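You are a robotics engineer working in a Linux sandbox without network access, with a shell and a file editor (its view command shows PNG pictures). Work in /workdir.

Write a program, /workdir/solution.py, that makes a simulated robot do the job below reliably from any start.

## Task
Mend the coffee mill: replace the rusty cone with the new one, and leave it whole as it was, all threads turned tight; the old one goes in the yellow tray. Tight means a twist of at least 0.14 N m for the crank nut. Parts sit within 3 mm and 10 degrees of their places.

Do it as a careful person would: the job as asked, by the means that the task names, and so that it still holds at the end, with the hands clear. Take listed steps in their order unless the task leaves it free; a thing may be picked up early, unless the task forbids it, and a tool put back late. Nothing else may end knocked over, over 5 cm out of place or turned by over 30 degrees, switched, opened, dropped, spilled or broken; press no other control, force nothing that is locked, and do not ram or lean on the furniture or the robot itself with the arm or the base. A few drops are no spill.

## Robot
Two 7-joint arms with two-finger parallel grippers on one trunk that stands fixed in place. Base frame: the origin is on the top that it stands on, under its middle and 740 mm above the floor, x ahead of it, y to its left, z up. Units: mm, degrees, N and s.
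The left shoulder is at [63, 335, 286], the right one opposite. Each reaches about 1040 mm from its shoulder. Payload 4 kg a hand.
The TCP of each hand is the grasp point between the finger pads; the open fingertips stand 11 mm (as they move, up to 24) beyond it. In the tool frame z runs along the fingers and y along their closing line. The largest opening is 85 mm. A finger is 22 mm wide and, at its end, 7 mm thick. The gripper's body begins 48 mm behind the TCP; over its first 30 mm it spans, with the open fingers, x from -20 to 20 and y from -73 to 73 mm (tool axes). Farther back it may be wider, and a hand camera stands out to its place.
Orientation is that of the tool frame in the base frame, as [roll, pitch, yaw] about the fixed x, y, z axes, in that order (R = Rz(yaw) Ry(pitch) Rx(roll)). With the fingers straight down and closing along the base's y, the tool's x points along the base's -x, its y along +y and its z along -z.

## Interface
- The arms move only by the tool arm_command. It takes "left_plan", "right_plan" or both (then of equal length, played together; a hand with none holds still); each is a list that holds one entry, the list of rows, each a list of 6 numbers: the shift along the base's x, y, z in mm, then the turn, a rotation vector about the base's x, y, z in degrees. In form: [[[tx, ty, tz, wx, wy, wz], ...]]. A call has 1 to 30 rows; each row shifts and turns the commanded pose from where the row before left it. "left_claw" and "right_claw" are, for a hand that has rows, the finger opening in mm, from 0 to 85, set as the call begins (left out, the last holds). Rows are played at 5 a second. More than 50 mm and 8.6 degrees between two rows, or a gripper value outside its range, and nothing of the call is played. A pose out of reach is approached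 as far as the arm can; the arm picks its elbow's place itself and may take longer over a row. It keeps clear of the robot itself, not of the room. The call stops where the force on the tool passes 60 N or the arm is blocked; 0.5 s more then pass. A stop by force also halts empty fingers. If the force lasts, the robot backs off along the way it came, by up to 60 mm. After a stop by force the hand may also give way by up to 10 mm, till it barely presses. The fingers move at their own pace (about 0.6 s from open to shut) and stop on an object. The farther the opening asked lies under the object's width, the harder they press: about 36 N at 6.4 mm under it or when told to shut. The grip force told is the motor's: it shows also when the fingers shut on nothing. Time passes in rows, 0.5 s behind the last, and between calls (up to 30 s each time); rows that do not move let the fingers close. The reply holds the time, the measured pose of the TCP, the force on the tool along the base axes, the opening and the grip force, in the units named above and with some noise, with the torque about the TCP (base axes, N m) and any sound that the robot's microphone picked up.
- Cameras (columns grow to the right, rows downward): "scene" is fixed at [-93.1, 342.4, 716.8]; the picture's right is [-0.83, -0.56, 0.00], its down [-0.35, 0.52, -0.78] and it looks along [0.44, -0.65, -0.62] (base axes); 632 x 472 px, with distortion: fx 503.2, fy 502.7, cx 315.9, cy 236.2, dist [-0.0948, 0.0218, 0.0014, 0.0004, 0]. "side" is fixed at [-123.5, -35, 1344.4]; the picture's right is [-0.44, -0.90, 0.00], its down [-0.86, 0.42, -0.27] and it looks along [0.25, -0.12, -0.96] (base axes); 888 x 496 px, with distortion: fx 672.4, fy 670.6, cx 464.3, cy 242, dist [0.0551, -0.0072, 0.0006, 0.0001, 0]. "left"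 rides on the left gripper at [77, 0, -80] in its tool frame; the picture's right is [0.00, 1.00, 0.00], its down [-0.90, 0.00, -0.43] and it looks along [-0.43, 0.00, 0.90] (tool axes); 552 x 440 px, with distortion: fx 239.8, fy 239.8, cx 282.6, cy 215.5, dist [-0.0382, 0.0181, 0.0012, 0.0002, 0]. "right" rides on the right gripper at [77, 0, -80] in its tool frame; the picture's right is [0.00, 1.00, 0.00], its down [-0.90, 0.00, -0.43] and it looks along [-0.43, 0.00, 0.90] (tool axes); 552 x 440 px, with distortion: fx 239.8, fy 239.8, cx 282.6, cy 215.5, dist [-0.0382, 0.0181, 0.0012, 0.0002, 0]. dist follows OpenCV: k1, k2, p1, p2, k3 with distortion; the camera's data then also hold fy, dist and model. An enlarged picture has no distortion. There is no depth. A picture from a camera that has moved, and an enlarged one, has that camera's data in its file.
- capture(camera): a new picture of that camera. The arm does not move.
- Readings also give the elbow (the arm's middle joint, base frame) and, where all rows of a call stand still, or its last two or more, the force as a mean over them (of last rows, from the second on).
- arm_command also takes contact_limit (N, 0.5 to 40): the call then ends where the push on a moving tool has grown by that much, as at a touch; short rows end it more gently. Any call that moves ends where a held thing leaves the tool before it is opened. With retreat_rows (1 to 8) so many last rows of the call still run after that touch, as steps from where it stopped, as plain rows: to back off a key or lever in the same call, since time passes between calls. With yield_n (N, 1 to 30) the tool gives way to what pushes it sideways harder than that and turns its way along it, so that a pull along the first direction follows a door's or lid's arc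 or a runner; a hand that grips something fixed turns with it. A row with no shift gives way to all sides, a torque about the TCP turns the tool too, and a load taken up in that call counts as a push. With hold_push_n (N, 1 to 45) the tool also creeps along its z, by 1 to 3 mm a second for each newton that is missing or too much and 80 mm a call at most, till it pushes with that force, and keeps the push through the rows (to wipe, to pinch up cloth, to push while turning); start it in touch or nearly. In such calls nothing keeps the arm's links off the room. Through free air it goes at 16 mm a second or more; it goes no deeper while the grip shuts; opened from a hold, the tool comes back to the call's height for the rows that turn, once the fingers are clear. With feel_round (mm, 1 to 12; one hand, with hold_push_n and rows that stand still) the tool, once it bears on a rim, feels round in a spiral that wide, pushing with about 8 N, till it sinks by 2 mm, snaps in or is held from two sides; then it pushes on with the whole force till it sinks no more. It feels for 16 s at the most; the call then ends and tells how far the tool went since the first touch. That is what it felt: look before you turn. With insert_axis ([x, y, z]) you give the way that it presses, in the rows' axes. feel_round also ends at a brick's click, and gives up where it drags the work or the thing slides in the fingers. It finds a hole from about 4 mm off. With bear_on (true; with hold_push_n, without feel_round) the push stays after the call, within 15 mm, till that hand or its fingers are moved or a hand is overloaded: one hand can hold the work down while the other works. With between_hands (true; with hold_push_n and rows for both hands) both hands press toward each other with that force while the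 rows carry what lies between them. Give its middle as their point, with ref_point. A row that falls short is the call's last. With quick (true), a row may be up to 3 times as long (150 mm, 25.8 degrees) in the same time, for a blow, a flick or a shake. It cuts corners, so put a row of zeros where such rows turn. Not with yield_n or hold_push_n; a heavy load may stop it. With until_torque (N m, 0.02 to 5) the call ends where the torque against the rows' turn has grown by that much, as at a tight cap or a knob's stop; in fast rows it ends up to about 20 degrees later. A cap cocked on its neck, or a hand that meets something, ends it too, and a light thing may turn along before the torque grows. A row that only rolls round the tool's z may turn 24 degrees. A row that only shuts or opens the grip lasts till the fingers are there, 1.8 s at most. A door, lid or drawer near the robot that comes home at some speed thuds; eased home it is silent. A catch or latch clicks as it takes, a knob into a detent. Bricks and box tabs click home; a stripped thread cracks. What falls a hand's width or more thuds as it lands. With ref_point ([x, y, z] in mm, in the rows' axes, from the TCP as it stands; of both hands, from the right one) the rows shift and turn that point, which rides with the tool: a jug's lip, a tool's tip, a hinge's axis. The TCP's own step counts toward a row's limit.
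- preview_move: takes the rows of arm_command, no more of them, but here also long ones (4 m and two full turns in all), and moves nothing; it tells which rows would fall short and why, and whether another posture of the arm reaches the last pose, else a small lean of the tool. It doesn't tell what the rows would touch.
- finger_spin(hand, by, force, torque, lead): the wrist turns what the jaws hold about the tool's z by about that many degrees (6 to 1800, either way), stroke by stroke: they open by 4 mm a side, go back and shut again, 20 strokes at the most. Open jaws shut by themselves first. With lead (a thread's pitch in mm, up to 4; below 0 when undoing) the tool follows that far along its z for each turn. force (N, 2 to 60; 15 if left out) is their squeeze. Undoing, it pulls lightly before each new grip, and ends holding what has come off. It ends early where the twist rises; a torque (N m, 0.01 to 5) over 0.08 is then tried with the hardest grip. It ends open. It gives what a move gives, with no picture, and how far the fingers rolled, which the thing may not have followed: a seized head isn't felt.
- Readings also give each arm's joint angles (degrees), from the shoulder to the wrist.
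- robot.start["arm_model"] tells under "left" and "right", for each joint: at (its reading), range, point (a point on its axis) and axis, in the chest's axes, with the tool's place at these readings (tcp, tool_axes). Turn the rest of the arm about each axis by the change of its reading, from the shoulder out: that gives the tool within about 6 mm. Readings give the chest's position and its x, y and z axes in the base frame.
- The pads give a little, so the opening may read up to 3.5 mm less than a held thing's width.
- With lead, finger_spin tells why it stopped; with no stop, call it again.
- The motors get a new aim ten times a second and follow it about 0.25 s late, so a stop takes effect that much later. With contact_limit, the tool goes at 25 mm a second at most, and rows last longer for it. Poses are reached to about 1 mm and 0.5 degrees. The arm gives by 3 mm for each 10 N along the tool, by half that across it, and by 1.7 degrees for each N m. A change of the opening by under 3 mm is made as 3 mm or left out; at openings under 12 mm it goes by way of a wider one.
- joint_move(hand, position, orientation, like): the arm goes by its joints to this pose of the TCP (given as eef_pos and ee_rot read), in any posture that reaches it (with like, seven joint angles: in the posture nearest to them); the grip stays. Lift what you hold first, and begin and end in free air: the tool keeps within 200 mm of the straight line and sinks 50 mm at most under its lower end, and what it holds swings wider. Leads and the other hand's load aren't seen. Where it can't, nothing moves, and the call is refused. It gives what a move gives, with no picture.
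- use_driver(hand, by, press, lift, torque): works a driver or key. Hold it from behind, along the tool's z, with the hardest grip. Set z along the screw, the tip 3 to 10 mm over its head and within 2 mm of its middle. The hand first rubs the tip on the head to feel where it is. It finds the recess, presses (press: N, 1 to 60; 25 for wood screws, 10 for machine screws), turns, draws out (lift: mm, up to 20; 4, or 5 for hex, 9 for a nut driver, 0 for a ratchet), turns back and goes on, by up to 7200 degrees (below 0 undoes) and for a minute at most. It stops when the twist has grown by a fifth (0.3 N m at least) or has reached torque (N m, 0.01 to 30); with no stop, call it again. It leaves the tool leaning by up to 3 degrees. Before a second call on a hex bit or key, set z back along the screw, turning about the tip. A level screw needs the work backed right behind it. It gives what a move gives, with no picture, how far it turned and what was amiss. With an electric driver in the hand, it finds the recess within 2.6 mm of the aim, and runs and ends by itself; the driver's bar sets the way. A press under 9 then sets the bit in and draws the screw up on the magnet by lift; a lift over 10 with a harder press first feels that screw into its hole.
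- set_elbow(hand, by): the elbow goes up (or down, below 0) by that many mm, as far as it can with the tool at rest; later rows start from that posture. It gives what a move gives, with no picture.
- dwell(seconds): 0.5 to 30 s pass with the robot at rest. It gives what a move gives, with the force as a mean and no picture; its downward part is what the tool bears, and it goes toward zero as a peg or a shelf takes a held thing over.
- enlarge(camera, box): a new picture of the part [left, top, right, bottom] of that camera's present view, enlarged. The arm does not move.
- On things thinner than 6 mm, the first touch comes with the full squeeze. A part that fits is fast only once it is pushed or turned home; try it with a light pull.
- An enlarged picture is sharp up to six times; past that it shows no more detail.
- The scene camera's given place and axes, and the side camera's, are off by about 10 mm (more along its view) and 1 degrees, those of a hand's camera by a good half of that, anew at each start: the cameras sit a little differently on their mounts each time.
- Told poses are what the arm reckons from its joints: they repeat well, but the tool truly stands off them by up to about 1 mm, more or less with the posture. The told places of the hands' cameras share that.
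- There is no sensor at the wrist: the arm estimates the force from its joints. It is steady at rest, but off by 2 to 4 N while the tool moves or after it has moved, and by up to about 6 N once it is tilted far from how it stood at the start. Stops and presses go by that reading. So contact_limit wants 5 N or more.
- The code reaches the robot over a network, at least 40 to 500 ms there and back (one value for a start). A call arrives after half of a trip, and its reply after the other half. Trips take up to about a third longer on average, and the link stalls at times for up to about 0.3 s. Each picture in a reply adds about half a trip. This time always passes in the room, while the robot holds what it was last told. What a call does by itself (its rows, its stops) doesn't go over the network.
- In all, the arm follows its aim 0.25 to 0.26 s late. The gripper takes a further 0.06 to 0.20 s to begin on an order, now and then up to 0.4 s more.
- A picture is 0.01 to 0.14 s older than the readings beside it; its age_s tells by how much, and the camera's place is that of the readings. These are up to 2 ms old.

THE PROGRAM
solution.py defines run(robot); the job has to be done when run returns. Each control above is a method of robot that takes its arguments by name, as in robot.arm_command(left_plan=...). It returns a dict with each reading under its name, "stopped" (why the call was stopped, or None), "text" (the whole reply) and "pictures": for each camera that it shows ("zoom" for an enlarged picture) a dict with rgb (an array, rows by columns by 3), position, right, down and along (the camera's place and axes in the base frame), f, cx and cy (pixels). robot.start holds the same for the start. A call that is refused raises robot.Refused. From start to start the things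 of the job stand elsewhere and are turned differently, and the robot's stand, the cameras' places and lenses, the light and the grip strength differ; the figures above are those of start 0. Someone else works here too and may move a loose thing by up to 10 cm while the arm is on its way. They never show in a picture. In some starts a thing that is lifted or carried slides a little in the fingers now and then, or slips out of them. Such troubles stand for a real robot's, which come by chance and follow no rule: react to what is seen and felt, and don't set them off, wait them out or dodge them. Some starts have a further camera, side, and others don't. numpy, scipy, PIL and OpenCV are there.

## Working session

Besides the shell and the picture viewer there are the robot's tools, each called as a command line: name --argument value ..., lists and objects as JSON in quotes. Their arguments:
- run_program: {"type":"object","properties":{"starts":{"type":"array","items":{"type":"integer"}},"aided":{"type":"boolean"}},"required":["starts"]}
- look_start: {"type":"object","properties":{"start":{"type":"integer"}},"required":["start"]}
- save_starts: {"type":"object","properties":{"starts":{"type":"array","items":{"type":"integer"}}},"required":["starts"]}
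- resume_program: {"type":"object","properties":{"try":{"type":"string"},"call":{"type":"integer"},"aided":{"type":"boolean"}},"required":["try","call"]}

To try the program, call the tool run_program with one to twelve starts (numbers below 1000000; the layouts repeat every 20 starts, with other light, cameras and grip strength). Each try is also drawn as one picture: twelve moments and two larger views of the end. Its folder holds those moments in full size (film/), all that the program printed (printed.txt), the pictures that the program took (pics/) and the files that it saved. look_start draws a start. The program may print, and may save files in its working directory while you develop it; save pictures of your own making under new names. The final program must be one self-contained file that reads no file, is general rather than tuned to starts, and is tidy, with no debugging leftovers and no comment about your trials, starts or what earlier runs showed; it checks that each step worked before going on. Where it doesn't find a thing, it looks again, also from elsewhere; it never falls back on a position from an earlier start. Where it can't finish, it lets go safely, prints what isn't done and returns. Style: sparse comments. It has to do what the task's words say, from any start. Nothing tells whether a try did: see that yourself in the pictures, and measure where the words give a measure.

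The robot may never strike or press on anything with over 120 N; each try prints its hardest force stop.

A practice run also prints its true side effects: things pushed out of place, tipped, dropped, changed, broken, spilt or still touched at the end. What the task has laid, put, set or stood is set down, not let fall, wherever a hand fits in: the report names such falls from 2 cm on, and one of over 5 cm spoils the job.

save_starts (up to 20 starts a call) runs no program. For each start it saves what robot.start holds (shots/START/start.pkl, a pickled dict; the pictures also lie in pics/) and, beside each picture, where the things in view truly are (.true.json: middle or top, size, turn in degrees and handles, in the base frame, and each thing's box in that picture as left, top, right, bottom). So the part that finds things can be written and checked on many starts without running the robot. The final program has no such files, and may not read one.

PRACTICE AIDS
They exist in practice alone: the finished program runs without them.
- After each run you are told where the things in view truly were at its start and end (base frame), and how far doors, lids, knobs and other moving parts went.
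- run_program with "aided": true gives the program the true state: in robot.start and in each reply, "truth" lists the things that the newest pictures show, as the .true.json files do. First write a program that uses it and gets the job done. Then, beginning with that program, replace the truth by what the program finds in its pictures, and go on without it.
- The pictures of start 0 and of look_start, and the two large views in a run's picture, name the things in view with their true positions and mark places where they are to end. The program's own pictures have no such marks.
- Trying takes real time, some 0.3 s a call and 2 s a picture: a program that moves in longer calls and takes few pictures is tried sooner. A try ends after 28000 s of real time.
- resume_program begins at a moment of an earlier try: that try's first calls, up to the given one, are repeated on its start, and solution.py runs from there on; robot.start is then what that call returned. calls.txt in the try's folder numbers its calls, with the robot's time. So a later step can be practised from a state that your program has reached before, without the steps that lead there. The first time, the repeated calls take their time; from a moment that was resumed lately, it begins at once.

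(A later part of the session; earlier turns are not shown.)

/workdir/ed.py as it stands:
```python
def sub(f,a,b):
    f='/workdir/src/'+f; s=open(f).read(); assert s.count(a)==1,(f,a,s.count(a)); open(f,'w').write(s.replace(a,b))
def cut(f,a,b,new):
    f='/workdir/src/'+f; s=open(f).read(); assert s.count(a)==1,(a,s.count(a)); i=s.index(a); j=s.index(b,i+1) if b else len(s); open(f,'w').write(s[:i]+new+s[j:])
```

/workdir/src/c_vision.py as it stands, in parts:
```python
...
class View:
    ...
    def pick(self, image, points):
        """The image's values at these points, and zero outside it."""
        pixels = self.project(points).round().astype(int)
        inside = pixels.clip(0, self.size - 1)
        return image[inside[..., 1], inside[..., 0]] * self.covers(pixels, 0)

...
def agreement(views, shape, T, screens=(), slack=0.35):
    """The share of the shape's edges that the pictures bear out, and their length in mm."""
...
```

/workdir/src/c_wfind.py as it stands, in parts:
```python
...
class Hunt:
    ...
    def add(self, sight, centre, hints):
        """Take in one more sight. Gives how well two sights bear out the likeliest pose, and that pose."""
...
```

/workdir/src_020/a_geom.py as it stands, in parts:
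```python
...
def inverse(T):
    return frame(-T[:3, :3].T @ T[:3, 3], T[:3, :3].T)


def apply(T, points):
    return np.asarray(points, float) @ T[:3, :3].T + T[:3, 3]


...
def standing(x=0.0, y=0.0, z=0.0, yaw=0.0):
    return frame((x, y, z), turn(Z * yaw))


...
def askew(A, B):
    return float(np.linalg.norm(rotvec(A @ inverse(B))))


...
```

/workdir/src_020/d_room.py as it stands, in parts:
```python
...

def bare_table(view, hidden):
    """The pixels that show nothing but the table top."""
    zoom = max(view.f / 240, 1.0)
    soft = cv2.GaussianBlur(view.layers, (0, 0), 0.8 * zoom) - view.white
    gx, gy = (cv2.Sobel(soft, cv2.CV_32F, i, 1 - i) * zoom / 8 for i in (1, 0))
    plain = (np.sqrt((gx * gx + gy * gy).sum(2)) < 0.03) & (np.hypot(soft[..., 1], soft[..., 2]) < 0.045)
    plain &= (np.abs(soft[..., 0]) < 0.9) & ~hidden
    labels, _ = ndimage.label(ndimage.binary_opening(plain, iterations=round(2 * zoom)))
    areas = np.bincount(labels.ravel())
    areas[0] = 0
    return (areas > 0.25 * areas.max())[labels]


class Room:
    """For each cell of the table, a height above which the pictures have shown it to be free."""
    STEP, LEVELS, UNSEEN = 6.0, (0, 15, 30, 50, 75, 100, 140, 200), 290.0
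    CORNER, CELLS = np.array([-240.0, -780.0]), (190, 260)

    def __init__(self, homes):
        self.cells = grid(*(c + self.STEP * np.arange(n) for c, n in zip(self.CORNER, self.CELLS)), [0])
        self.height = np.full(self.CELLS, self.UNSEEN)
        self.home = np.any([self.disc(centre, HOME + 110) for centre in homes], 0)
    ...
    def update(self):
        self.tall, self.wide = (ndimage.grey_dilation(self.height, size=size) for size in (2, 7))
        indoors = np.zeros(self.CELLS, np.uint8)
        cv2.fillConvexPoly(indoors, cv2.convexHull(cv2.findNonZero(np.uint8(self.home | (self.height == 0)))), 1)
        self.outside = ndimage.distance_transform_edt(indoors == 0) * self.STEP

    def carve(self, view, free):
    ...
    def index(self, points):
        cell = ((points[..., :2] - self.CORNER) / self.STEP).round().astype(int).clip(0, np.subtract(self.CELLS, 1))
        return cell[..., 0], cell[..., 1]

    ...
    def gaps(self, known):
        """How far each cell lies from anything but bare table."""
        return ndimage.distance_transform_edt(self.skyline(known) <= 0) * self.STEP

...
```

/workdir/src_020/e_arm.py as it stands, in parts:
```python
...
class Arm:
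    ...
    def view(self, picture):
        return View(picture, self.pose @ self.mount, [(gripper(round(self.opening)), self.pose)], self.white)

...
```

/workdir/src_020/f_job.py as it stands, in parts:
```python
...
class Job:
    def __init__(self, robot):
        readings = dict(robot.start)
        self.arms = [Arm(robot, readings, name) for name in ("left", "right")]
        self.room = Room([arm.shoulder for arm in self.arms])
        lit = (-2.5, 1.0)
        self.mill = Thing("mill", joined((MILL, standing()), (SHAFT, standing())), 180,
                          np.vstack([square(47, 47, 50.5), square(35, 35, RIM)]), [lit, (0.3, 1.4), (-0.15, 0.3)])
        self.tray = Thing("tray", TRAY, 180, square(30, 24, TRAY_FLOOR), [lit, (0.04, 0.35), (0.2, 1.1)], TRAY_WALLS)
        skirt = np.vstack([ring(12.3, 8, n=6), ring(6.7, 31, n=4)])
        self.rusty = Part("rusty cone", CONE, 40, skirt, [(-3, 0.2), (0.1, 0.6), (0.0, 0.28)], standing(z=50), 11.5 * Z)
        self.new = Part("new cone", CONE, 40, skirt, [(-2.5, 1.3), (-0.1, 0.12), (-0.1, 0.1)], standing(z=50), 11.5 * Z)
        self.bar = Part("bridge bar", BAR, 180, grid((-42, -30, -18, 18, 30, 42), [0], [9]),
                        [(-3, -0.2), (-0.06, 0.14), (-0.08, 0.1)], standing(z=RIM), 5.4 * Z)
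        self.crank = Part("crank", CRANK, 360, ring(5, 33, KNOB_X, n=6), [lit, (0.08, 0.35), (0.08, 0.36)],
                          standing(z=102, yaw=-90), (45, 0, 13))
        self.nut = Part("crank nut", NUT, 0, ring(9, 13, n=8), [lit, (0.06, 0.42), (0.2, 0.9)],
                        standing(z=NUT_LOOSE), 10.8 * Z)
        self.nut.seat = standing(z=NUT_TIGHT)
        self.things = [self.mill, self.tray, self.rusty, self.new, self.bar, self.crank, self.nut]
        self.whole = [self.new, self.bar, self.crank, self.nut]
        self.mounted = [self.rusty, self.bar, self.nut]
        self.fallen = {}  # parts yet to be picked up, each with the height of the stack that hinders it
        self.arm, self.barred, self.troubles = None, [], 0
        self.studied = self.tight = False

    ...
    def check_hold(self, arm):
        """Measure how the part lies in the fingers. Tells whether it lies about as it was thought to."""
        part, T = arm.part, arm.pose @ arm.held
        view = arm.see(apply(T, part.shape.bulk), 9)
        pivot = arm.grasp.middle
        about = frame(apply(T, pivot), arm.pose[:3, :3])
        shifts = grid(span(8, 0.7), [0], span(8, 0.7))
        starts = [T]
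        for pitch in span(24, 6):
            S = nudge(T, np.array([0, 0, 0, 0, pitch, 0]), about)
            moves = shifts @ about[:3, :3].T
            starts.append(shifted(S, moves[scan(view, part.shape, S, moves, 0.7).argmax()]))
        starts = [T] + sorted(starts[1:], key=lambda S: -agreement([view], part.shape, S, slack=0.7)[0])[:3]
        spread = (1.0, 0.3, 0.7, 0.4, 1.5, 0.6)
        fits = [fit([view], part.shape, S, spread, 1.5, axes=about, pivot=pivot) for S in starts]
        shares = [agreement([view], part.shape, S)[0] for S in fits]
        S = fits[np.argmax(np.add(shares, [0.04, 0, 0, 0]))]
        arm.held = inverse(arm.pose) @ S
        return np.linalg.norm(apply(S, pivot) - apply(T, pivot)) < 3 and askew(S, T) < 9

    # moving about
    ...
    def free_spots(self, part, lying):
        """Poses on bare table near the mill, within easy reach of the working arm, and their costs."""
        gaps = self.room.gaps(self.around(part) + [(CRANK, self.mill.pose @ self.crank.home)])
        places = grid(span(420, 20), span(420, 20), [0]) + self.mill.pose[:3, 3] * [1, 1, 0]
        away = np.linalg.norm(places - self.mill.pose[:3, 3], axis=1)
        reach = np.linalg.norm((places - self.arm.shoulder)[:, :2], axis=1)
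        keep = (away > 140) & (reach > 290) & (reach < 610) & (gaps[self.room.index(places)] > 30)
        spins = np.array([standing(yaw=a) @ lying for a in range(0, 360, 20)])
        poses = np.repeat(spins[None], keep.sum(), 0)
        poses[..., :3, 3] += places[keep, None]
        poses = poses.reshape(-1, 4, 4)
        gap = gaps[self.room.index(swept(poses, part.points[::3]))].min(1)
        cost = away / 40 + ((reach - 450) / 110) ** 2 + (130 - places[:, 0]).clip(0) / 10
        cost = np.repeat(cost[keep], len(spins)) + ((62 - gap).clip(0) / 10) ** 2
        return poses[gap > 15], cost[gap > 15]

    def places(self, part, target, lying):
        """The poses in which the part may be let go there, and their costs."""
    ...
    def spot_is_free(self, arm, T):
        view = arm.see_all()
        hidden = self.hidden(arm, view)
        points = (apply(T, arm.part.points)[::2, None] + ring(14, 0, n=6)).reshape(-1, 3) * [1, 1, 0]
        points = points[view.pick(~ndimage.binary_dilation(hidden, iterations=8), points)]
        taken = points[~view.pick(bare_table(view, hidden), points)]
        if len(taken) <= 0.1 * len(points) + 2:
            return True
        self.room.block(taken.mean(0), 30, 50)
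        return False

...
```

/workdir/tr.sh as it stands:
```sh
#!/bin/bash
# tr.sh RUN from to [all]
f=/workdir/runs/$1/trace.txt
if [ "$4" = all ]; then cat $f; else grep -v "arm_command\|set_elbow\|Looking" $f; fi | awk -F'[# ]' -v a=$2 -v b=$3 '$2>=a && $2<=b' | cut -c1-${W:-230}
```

```bash
cd /workdir; cat > /tmp/e.py <<'EOF'
from ed import *
# B
cut('d_room.py','def bare_table','class Room:','''def plain_pixels(view, slack=1.0):
    """The pixels that are about as even and of about the same colour as the table."""
    zoom = max(view.f / 240, 1.0)
    soft = cv2.GaussianBlur(view.layers, (0, 0), 0.8 * zoom) - view.white
    gx, gy = (cv2.Sobel(soft, cv2.CV_32F, i, 1 - i) * zoom / 8 for i in (1, 0))
    even = np.sqrt((gx * gx + gy * gy).sum(2)) < 0.03 * slack
    return even & (np.hypot(soft[..., 1], soft[..., 2]) < 0.045 * slack ** 2) & (np.abs(soft[..., 0]) < 0.9 * slack)


def bare_table(view, hidden):
    """The pixels that show nothing but the table top."""
    opened = ndimage.binary_opening(plain_pixels(view) & ~hidden, iterations=round(2 * max(view.f / 240, 1.0)))
    labels, _ = ndimage.label(opened)
    areas = np.bincount(labels.ravel())
    areas[0] = 0
    return (areas > 0.25 * areas.max())[labels]


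''')
sub('f_job.py','taken = points[~view.pick(bare_table(view, hidden), points)]','taken = points[~view.pick(plain_pixels(view, 1.8), points)]')
# G
sub('d_room.py','''        indoors = np.zeros(self.CELLS, np.uint8)
        cv2.fillConvexPoly(indoors, cv2.convexHull(cv2.findNonZero(np.uint8(self.home | (self.height == 0)))), 1)
        self.outside = ndimage.distance_transform_edt(indoors == 0) * self.STEP
''','''        self.outside = ndimage.distance_transform_edt(~self.filled(self.home | (self.height == 0))) * self.STEP
        self.inland = ndimage.distance_transform_edt(self.filled(self.height == 0)) * self.STEP

    def filled(self, cells):
        """The convex hull of these cells."""
        hull = np.zeros(self.CELLS, np.uint8)
        if cells.any():
            cv2.fillConvexPoly(hull, cv2.convexHull(cv2.findNonZero(np.uint8(cells))), 1)
        return hull > 0
''')
sub('f_job.py','''        keep = (away > 140) & (reach > 290) & (reach < 610) & (gaps[self.room.index(places)] > 30)
''','''        cell = self.room.index(places)
        keep = (away > 140) & (reach > 290) & (reach < 610) & (gaps[cell] > 30) & (places[:, 0] > 115)
''')
sub('f_job.py','''        cost = away / 40 + ((reach - 450) / 110) ** 2 + (130 - places[:, 0]).clip(0) / 10
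''','''        cost = away / 40 + ((reach - 450) / 110) ** 2 + ((140 - self.room.inland[cell]).clip(0) / 25) ** 2
''')
# H
sub('f_job.py','standing(z=102, yaw=-90), (45, 0, 13))','standing(z=102, yaw=-90), (45, 0, 17))')
# E
sub('f_job.py','''        shares = [agreement([view], part.shape, S)[0] for S in fits]
        S = fits[np.argmax(np.add(shares, [0.04, 0, 0, 0]))]
        arm.held = inverse(arm.pose) @ S
        return np.linalg.norm(apply(S, pivot) - apply(T, pivot)) < 3 and askew(S, T) < 9
''','''        slides = [(np.linalg.norm(apply(S, pivot) - apply(T, pivot)), askew(S, T)) for S in fits]
        best = np.argmax([agreement([view], part.shape, S)[0] for S in fits] - np.dot(slides, (0.013, 0.005)))
        arm.held = inverse(arm.pose) @ fits[best]
        return slides[best][0] < 3 and slides[best][1] < 9
''')
EOF
PYTHONPATH=. python /tmp/e.py; grep -h " hold " runs/019*/trace.txt runs/020*/trace.txt | grep False | cut -c1-230; grep -h " hold " runs/019*/trace.txt runs/020*/trace.txt | grep True | sed 's/.*hold \(.*\) ok=True q=\([0-9.]*\).*/\1 \2/' | sort | awk '{k=$1" "$2; if(NF==2)k=$1; a[k]=a[k]" "$NF} END{for(k in a)print k,a[k]}'
```

```text
#188 t=253 hold crank ok=False q=0.65 shift [-0.61 -0.01 -0.88] turn [ 0.   6.6 -0.2] (326.0,204.1,35.6 y-60.0 l9.6) TRUE [347.0, 167.0, 49.0] y-60.0 t9
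#240 t=339 hold rusty cone ok=False q=0.48 shift [-2.26  0.03  5.69] turn [-0.  -0.1 -0.4] (203.1,-236.7,33.1 y-116.5 l0.3) TRUE [204.0, -239.0, 53.0] y-109.0 t0
#193 t=304 hold crank ok=False q=0.66 shift [-0.4  -0.05 -1.06] turn [0.  6.5 0.1] (197.3,-228.9,36.4 y160.0 l9.3) TRUE [158.0, -214.0, 50.0] y160.0 t9
#1149 t=2108 hold crank ok=False q=0.35 shift [ 2.58  0.28 -8.65] turn [ 0.   0.3 -1.1] (356.0,16.7,63.4 y165.1 l38.0) TRUE [376.0, 107.0, 12.0] y138.0 t83
#384 t=563 hold crank ok=False q=0.50 shift [ 6.94 -0.21 -9.24] turn [ -0.3 -17.9  -1. ] (424.5,-223.6,64.3 y-178.3 l32.9) TRUE [382.0, -255.0, 66.0] y-164.0 t34
#341 t=653 hold crank nut ok=False q=0.72 shift [1.59 0.11 4.15] turn [-0.  -3.5  0.1] (263.6,-138.2,38.8 y-174.6 l55.4) TRUE [261.0, -146.0, 45.0] y143.0 t57
#491 t=877 hold crank ok=False q=0.54 shift [ 1.2  -0.5   2.83] turn [-0.   7.6 -0. ] (281.0,-40.4,51.7 y50.2 l34.4) TRUE [316.0, -15.0, 62.0] y44.0 t33
new cone  0.51 0.54 0.57 0.57 0.57 0.58 0.58 0.59 0.60 0.60
bridge bar  0.53 0.55 0.55 0.56 0.59 0.59 0.60 0.60 0.61 0.62 0.62 0.62 0.62 0.63 0.63 0.63 0.64 0.65 0.65 0.66
crank nut  0.61 0.67 0.67 0.68 0.69 0.69 0.69 0.70 0.71 0.71 0.71 0.71 0.71 0.71 0.72 0.73 0.73 0.74 0.81
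crank  0.46 0.46 0.48 0.49 0.52 0.53 0.54 0.55 0.56 0.57 0.58 0.58 0.58 0.58 0.59 0.59 0.60 0.60 0.61 0.61 0.62 0.63 0.64 0.64 0.64 0.64 0.64 0.65 0.66 0.66 0.66 0.66 0.66 0.67 0.67 0.67 0.67 0.67 0.67 0.67 0.68 0.68 0.69 0.69 0.69 0.70 0.70 0.71 0.72
rusty cone  0.48 0.48 0.48 0.49 0.49 0.53 0.54 0.56 0.56 0.57 0.57 0.60
```

```bash
cd /workdir; for s in 3 5 7; do echo == $s; cut -c1-120 runs/020_start$s/printed.txt | tail -22; done
```

```text
== 3
#237 t=330 Trouble: the rusty cone slipped out of the fingers.
#344 t=490 Trouble: the crank slipped out of the fingers.
#384 t=563 Trouble: the crank has shifted in the fingers.
#392 t=571 Trouble: something lay under the crank.
#400 t=578 Trouble: something lay under the crank.
#408 t=589 Trouble: something lay under the crank.
#416 t=602 Trouble: something lay under the crank.
#425 t=615 Trouble: the right arm stopped: stopped in row 2 (right hand): the arm was blocked (arm near the robot's body
#444 t=615 Trouble: the right arm has no clear way.
#463 t=615 Trouble: the right arm has no clear way.
#482 t=615 Trouble: the right arm has no clear way.
#501 t=615 Trouble: the right arm has no clear way.
#520 t=615 Trouble: the right arm has no clear way.
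#539 t=615 Trouble: the right arm has no clear way.
#558 t=615 Trouble: the right arm has no clear way.
#558 t=615 Stopping, as too much went wrong. Not done: fit the crank, fit the crank nut, tighten the nut.
real 983 cpu 106
== 5
#163 t=240 Trouble: the crank nut slipped out of the fingers.
#188 t=282 Trouble: no hand can get at the crank nut.
#242 t=411 Trouble: no hand can get at the crank nut.
#341 t=653 Trouble: the crank nut has shifted in the fingers.
#341 t=653 Stopping, as no hand can get at the crank nut. Not done: put the rusty cone in the tray, fit the new cone, fi
real 859 cpu 175
== 7
#206 t=271 Trouble: the bridge bar slipped out of the fingers.
#426 t=578 Trouble: the crank nut slipped out of the fingers.
#470 t=667 Trouble: the spot is taken.
#475 t=678 Trouble: the spot is taken.
#478 t=680 Trouble: the spot is taken.
#483 t=691 Trouble: the spot is taken.
#487 t=699 Trouble: the spot is taken.
#490 t=705 Trouble: the spot is taken.
#490 t=705 Stopping, as no hand can get at the crank nut. Not done: fit the crank nut, tighten the nut.
real 933 cpu 135
```

```bash
cd /workdir; W=330 ./tr.sh 020_start3 416 446 all | head -16; W=260 ./tr.sh 020_start5 163 341 | grep -v "arm_command\|preview" | head -50
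```

```text
#416 t=600    arm_command right {'right_plan': 2} [393.2, -327.8, 102.3] [126.4, -30.8, -31.5] F [1.0, 2.8, -0.4] M -0.1 w 12.2 el [318.0, -119.9, 544.2] q7 -103.7  []
#416 t=602 >> Trouble: something lay under the crank.
#416 t=602 plan crank (257.6,216.6,9.0 y-84.8 l77.1) right kind (2, 0, 1) at [ 7.6 -0.1  8.6] w 12 27 picktilt 25 aside (31.0,159.7,27.8 y-146.4 l44.6) puttilt 59
#418 t=602    arm_command right {'right_plan': 30} [42.2, 144.4, 103.0] [126.6, -30.4, 46.2] F [1.3, 1.1, 0.9] M -0.11 w 12.2 el [-18.1, 57.0, 430.0] q7 -104.3  []
#419 t=609    arm_command right {'right_plan': 4} [20.8, 152.8, 102.7] [126.5, -30.1, 48.5] F [1.9, 0.9, -0.4] M -0.19 w 12.2 el [-21.9, 63.1, 413.1] q7 -104.2  []
#421 t=610    arm_command right {'right_plan': 2} [21.1, 152.9, 67.6] [126.5, -30.1, 48.5] F [-0.4, 0.9, 0.7] M 0.15 w 12.2 el [-27.0, 68.0, 390.1] q7 -105.4  []
#422 t=612 hold crank ok=True q=0.52 shift [ 0.28 -0.01 -0.1 ] turn [-0.1 -0.9 -0. ] (31.3,159.5,62.8 y-147.2 l44.5) TRUE [13.0, 112.0, 49.0] y-135.0 t46
#423 t=612    arm_command right {'right_plan': 1} [21.3, 153.0, 62.2] [126.2, -30.8, 49.1] F [0.0, 2.4, 1.2] M -0.21 w 12.2 el [-29.8, 68.0, 387.1] q7 -106.1  []
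#424 t=613    arm_command right {'right_plan': 8, 'contact_limit': 6} [21.1, 152.7, 54.5] [126.1, -30.4, 49.2] F [-0.4, 1.8, 0.0] M 0.05 w 12.2 el [-31.8, 69.1, 381.0] q7 -105.7 stopped in row 5 (right hand): the force on the tool changed by as much as was asked; the commanded pose now lies on the row's line, as far along as the
#425 t=614    arm_command right {'right_plan': 2} [20.8, 153.2, 58.4] [126.3, -31.0, 49.1] F [-0.2, 0.5, -0.1] M 0.03 w 12.2 el [-33.2, 68.0, 386.0] q7 -106.0 stopped in row 2 (right hand): the arm was blocked (arm near the robot's body); the commanded pose is now the measured one []
#425 t=615 >> Trouble: the right arm stopped: stopped in row 2 (right hand): the arm was blocked (arm near the robot's body); the commanded pose is now the measured one.
#425 t=615 plan crank (257.6,216.6,9.0 y-84.8 l77.1) right kind (2, 0, 1) at [ 7.9 -0.1  8.5] w 12 27 picktilt 26 aside (50.8,179.8,28.0 y-146.2 l44.5) puttilt 59
#426 t=615   preview right hand would fall short: row 4, 5, 6, 7, 8, 9, 10, 11, 12, 13, 14, 15, 16, 17, 18 (row 4: the arm would meet the robot's body; short by 20.0 mm and 0.0 degrees; another posture of the arm reaches the last pose)
#427 t=615   preview right hand would fall short: row 4, 5, 6, 7, 8, 9, 10, 11, 12, 13, 14, 15, 16, 17, 18 (row 4: the arm would meet the robot's body; short by 31.0 mm and 0.0 degrees; another posture of the arm reaches the last pose)
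#428 t=615   preview right hand would fall short: row 4, 5, 6, 7, 8, 9, 10, 11, 12, 13, 14, 15, 16, 17 (row 4: the arm would meet the robot's body; short by 24.0 mm and 0.0 degrees; another posture of the arm reaches the last pose)
#429 t=615   preview right hand would fall short: row 4, 5, 6, 7, 8, 9, 10, 11, 12, 13, 14, 15, 16, 17, 18, 19 (row 4: the arm would meet the robot's body; short by 27.0 mm and 0.0 degrees; another posture of the arm reaches the last pose)
#163 t=240 >> Trouble: the crank nut slipped out of the fingers.
#172 t=245 hunt crank nut 0.00 (230.9,-107.3,12.7 y166.8 l87.2) [233.4 -97.2  13.2] TRUE [233.0, -97.0, 13.0] y-14.0 t90
#180 t=261 hunt crank nut 1.02 (230.7,-106.6,11.6 y173.9 l89.4) [233.1 -96.4  11.7] TRUE [233.0, -97.0, 13.0] y-14.0 t90
#188 t=282 hunt crank nut 0.97 (231.0,-106.8,11.5 y175.3 l89.6) [233.1 -96.6  11.5] TRUE [233.0, -97.0, 13.0] y-14.0 t90
#188 t=282 >> Trouble: no hand can get at the crank nut.
#188 t=282 plan crank (181.1,-24.1,101.1 y-176.2 l0.0) left kind (0, 0, 180) at [ 0.   0.  16.1] w 18 33 picktilt 0 aside (314.0,-4.3,0.5 y80.0 l3.0) puttilt 3
#191 t=303 examine mill q=0.61 col=0.83 (181.1,-23.8,-0.9 y-86.8 l0.0) from (181.1,-24.1,-0.9 y-86.8 l0.0) TRUE [181.0, -24.0, 63.0] y-87.0 t0
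#191 t=303 plan crank (181.1,-23.8,101.1 y-176.2 l0.0) left kind (0, 0, 180) at [ 0.   0.  16.1] w 18 33 picktilt 0 aside (314.0,-4.1,0.5 y80.0 l3.0) puttilt 3
#194 t=305 examine mill q=0.63 col=0.90 (181.5,-24.1,-0.3 y-86.8 l0.0) from (181.1,-23.8,-0.9 y-86.8 l0.0) TRUE [181.0, -24.0, 63.0] y-87.0 t0
#199 t=313 plan crank (181.5,-24.1,101.7 y-176.2 l0.0) left kind (0, 0, 180) at [ 0.4 -0.  16.6] w 18 33 picktilt 0 aside (314.4,-4.3,0.5 y80.0 l3.0) puttilt 3
#204 t=320 hold crank ok=True q=0.64 shift [-0.22 -0.1  -1.76] turn [-0.   5.6  0.5] (314.1,-4.7,37.4 y79.6 l8.4) TRUE [322.0, 38.0, 50.0] y80.0 t9
#209 t=326 examine crank q=0.47 col=0.93 (314.5,-4.0,0.5 y80.2 l3.0) from (314.4,-4.3,0.5 y80.0 l3.0) TRUE [322.0, 37.0, 19.0] y80.0 t2
#216 t=328 hunt crank nut 0.00 (230.9,-107.2,12.9 y-16.8 l87.6) [233.5 -97.1  13.4] TRUE [233.0, -97.0, 13.0] y-14.0 t90
#223 t=341 hunt crank nut 1.02 (230.8,-106.7,11.6 y-10.7 l89.0) [233.  -96.5  11.8] TRUE [233.0, -97.0, 13.0] y-14.0 t90
#231 t=360 hunt crank nut 1.01 (230.8,-106.9,11.6 y-11.1 l89.4) [233.  -96.6  11.7] TRUE [233.0, -97.0, 13.0] y-14.0 t90
#231 t=360 plan crank nut (230.8,-106.9,11.6 y-11.1 l89.4) left kind (0, 260, 0) at [-4.  -0.  20.3] w 26.5 34 picktilt 19 aside (72.6,-165.6,8.7 y-56.9 l59.3) puttilt 41
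#234 t=381 relook crank nut [  0.61 203.33] (230.2,-106.5,11.2 y-11.8 l88.5) TRUE [233.0, -97.0, 13.0] y-14.0 t90
#234 t=381 plan crank nut (230.2,-106.5,11.2 y-11.8 l88.5) right kind (0, 100, 0) at [ 0.   0.  20.3] w 26.5 42 picktilt 19 aside (372.9,254.7,8.1 y-55.3 l55.9) puttilt 44
#234 t=381 plan crank nut (230.2,-106.5,11.2 y-11.8 l88.5) right kind (0, 100, 0) at [ 0.   0.  20.3] w 26.5 42 picktilt 19 aside (372.9,254.7,8.1 y-55.3 l55.9) puttilt 44
#242 t=411 relook crank nut [  0.71 243.99] (230.6,-106.5,11.4 y-14.8 l90.8) TRUE [233.0, -97.0, 13.0] y-14.0 t90
#242 t=411 >> Trouble: no hand can get at the crank nut.
#242 t=411 plan bridge bar (181.5,-24.1,83.7 y-86.8 l0.0) left kind (0, 0, 0) at [ 0.   0.  16.1] w 18 33 picktilt 0 aside (101.5,-164.1,0.0 y-160.0 l0.0) puttilt 0
#249 t=431 examine mill q=0.59 col=0.94 (181.5,-24.1,-0.7 y-86.8 l0.0) from (181.5,-24.1,-0.3 y-86.8 l0.0) TRUE [181.0, -24.0, 63.0] y-87.0 t0
#249 t=431 plan bridge bar (181.5,-24.1,83.3 y-86.8 l0.0) left kind (0, 0, 0) at [ 0.   0.  16.1] w 18 33 picktilt 0 aside (101.5,-164.1,0.0 y-160.0 l0.0) puttilt 0
#252 t=434 examine mill q=0.61 col=0.90 (181.2,-24.1,-0.2 y-86.8 l0.0) from (181.5,-24.1,-0.7 y-86.8 l0.0) TRUE [181.0, -24.0, 63.0] y-87.0 t0
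#257 t=442 plan bridge bar (181.2,-24.1,83.8 y-86.8 l0.0) left kind (0, 0, 0) at [-0.1 -0.  16. ] w 18 33 picktilt 0 aside (101.2,-164.1,0.0 y-160.0 l0.0) puttilt 0
#263 t=449 hold bridge bar ok=True q=0.56 shift [-0.26 -0.13  0.81] turn [-0.1 -0.2 -0. ] (102.1,-164.5,34.3 y-160.1 l0.2) TRUE [102.0, -164.0, 44.0] y-160.0 t0
#268 t=456 examine bridge bar q=0.56 col=0.93 (101.0,-165.1,-0.0 y-160.2 l0.0) from (101.2,-164.1,0.0 y-160.0 l0.0) TRUE [102.0, -165.0, 9.0] y-160.0 t0
#275 t=461 hunt crank nut 0.00 (510.2,88.3,8.8 y173.7 l60.1) [512.8  79.6  14. ] TRUE [233.0, -97.0, 13.0] y-14.0 t90
#282 t=473 hunt crank nut 0.97 (230.1,-106.4,10.7 y-11.0 l88.2) [232.7 -96.2  11. ] TRUE [233.0, -97.0, 13.0] y-14.0 t90
#290 t=492 hunt crank nut 0.97 (230.5,-106.9,11.3 y-11.4 l89.4) [232.7 -96.7  11.4] TRUE [233.0, -97.0, 13.0] y-14.0 t90
#290 t=492 plan crank nut (230.5,-106.9,11.3 y-11.4 l89.4) right kind (0, 100, 0) at [ 0.   0.  20.3] w 26.5 42 picktilt 18 aside (372.7,254.7,8.1 y-55.3 l55.9) puttilt 44
#297 t=528 relook crank nut [  0.71 245.83] (230.6,-106.7,11.0 y-14.7 l90.7) TRUE [233.0, -97.0, 13.0] y-14.0 t90
#297 t=528 plan crank nut (230.6,-106.7,11.0 y-14.7 l90.7) right kind (0, 260, 0) at [-4.  -0.  20.3] w 26.5 34 picktilt 17 aside (264.4,-135.7,8.7 y-176.9 l59.3) puttilt 41
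#297 t=528 plan crank nut (230.6,-106.7,11.0 y-14.7 l90.7) right kind (0, 260, 0) at [-4.  -0.  20.3] w 26.5 34 picktilt 17 aside (264.4,-135.7,8.7 y-176.9 l59.3) puttilt 41
#301 t=542 relook crank nut [  0.65 205.44] (230.6,-106.0,11.9 y-12.0 l88.8) TRUE [233.0, -97.0, 13.0] y-14.0 t90
#301 t=542 plan crank nut (230.6,-106.0,11.9 y-12.0 l88.8) right kind (0, 100, 0) at [ 0.   0.  18.8] w 26.5 34 picktilt 19 aside (372.7,254.7,8.1 y-55.3 l55.9) puttilt 44
#301 t=542 plan crank nut (230.6,-106.0,11.9 y-12.0 l88.8) right kind (0, 100, 0) at [ 0.   0.  18.8] w 26.5 34 picktilt 19 aside (372.7,254.7,8.1 y-55.3 l55.9) puttilt 44
#305 t=556 relook crank nut [  0.72 243.65] (230.7,-106.9,11.4 y-14.8 l90.8) TRUE [233.0, -97.0, 13.0] y-14.0 t90
#305 t=556 plan crank nut (230.7,-106.9,11.4 y-14.8 l90.8) right kind (0, 260, 0) at [-4.  -0.  20.3] w 26.5 34 picktilt 18 aside (264.4,-135.7,8.7 y-176.9 l59.3) puttilt 41
#305 t=556 plan crank nut (230.7,-106.9,11.4 y-14.8 l90.8) right kind (0, 260, 0) at [-4.  -0.  20.3] w 26.5 34 picktilt 18 aside (264.4,-135.7,8.7 y-176.9 l59.3) puttilt 41
#309 t=570 relook crank nut [  0.64 203.83] (230.6,-106.1,11.9 y-12.0 l88.8) TRUE [233.0, -97.0, 13.0] y-14.0 t90
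#309 t=570 plan crank nut (230.6,-106.1,11.9 y-12.0 l88.8) right kind (0, 100, 0) at [ 0.   0.  18.8] w 26.5 34 picktilt 20 aside (372.7,254.7,8.1 y-55.3 l55.9) puttilt 44
#309 t=570 plan crank nut (230.6,-106.1,11.9 y-12.0 l88.8) right kind (0, 100, 0) at [ 0.   0.  18.8] w 26.5 34 picktilt 20 aside (372.7,254.7,8.1 y-55.3 l55.9) puttilt 44
#313 t=585 relook crank nut [  0.71 245.19] (230.4,-106.8,11.3 y-14.8 l90.8) TRUE [233.0, -97.0, 13.0] y-14.0 t90
#313 t=585 plan crank nut (230.4,-106.8,11.3 y-14.8 l90.8) right kind (0, 260, 0) at [-4.  -0.  20.3] w 26.5 34 picktilt 18 aside (264.4,-135.7,8.7 y-176.9 l59.3) puttilt 41
#313 t=585 plan crank nut (230.4,-106.8,11.3 y-14.8 l90.8) right kind (0, 260, 0) at [-4.  -0.  20.3] w 26.5 34 picktilt 18 aside (264.4,-135.7,8.7 y-176.9 l59.3) puttilt 41
#317 t=600 relook crank nut [  0.65 205.66] (230.8,-106.1,11.9 y-12.3 l88.8) TRUE [233.0, -97.0, 13.0] y-14.0 t90
#317 t=600 plan crank nut (230.8,-106.1,11.9 y-12.3 l88.8) right kind (0, 100, 0) at [ 0.   0.  18.8] w 26.5 34 picktilt 19 aside (372.7,254.7,8.1 y-55.3 l55.9) puttilt 44
#317 t=600 plan crank nut (230.8,-106.1,11.9 y-12.3 l88.8) right kind (0, 100, 0) at [ 0.   0.  18.8] w 26.5 34 picktilt 19 aside (372.7,254.7,8.1 y-55.3 l55.9) puttilt 44
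```

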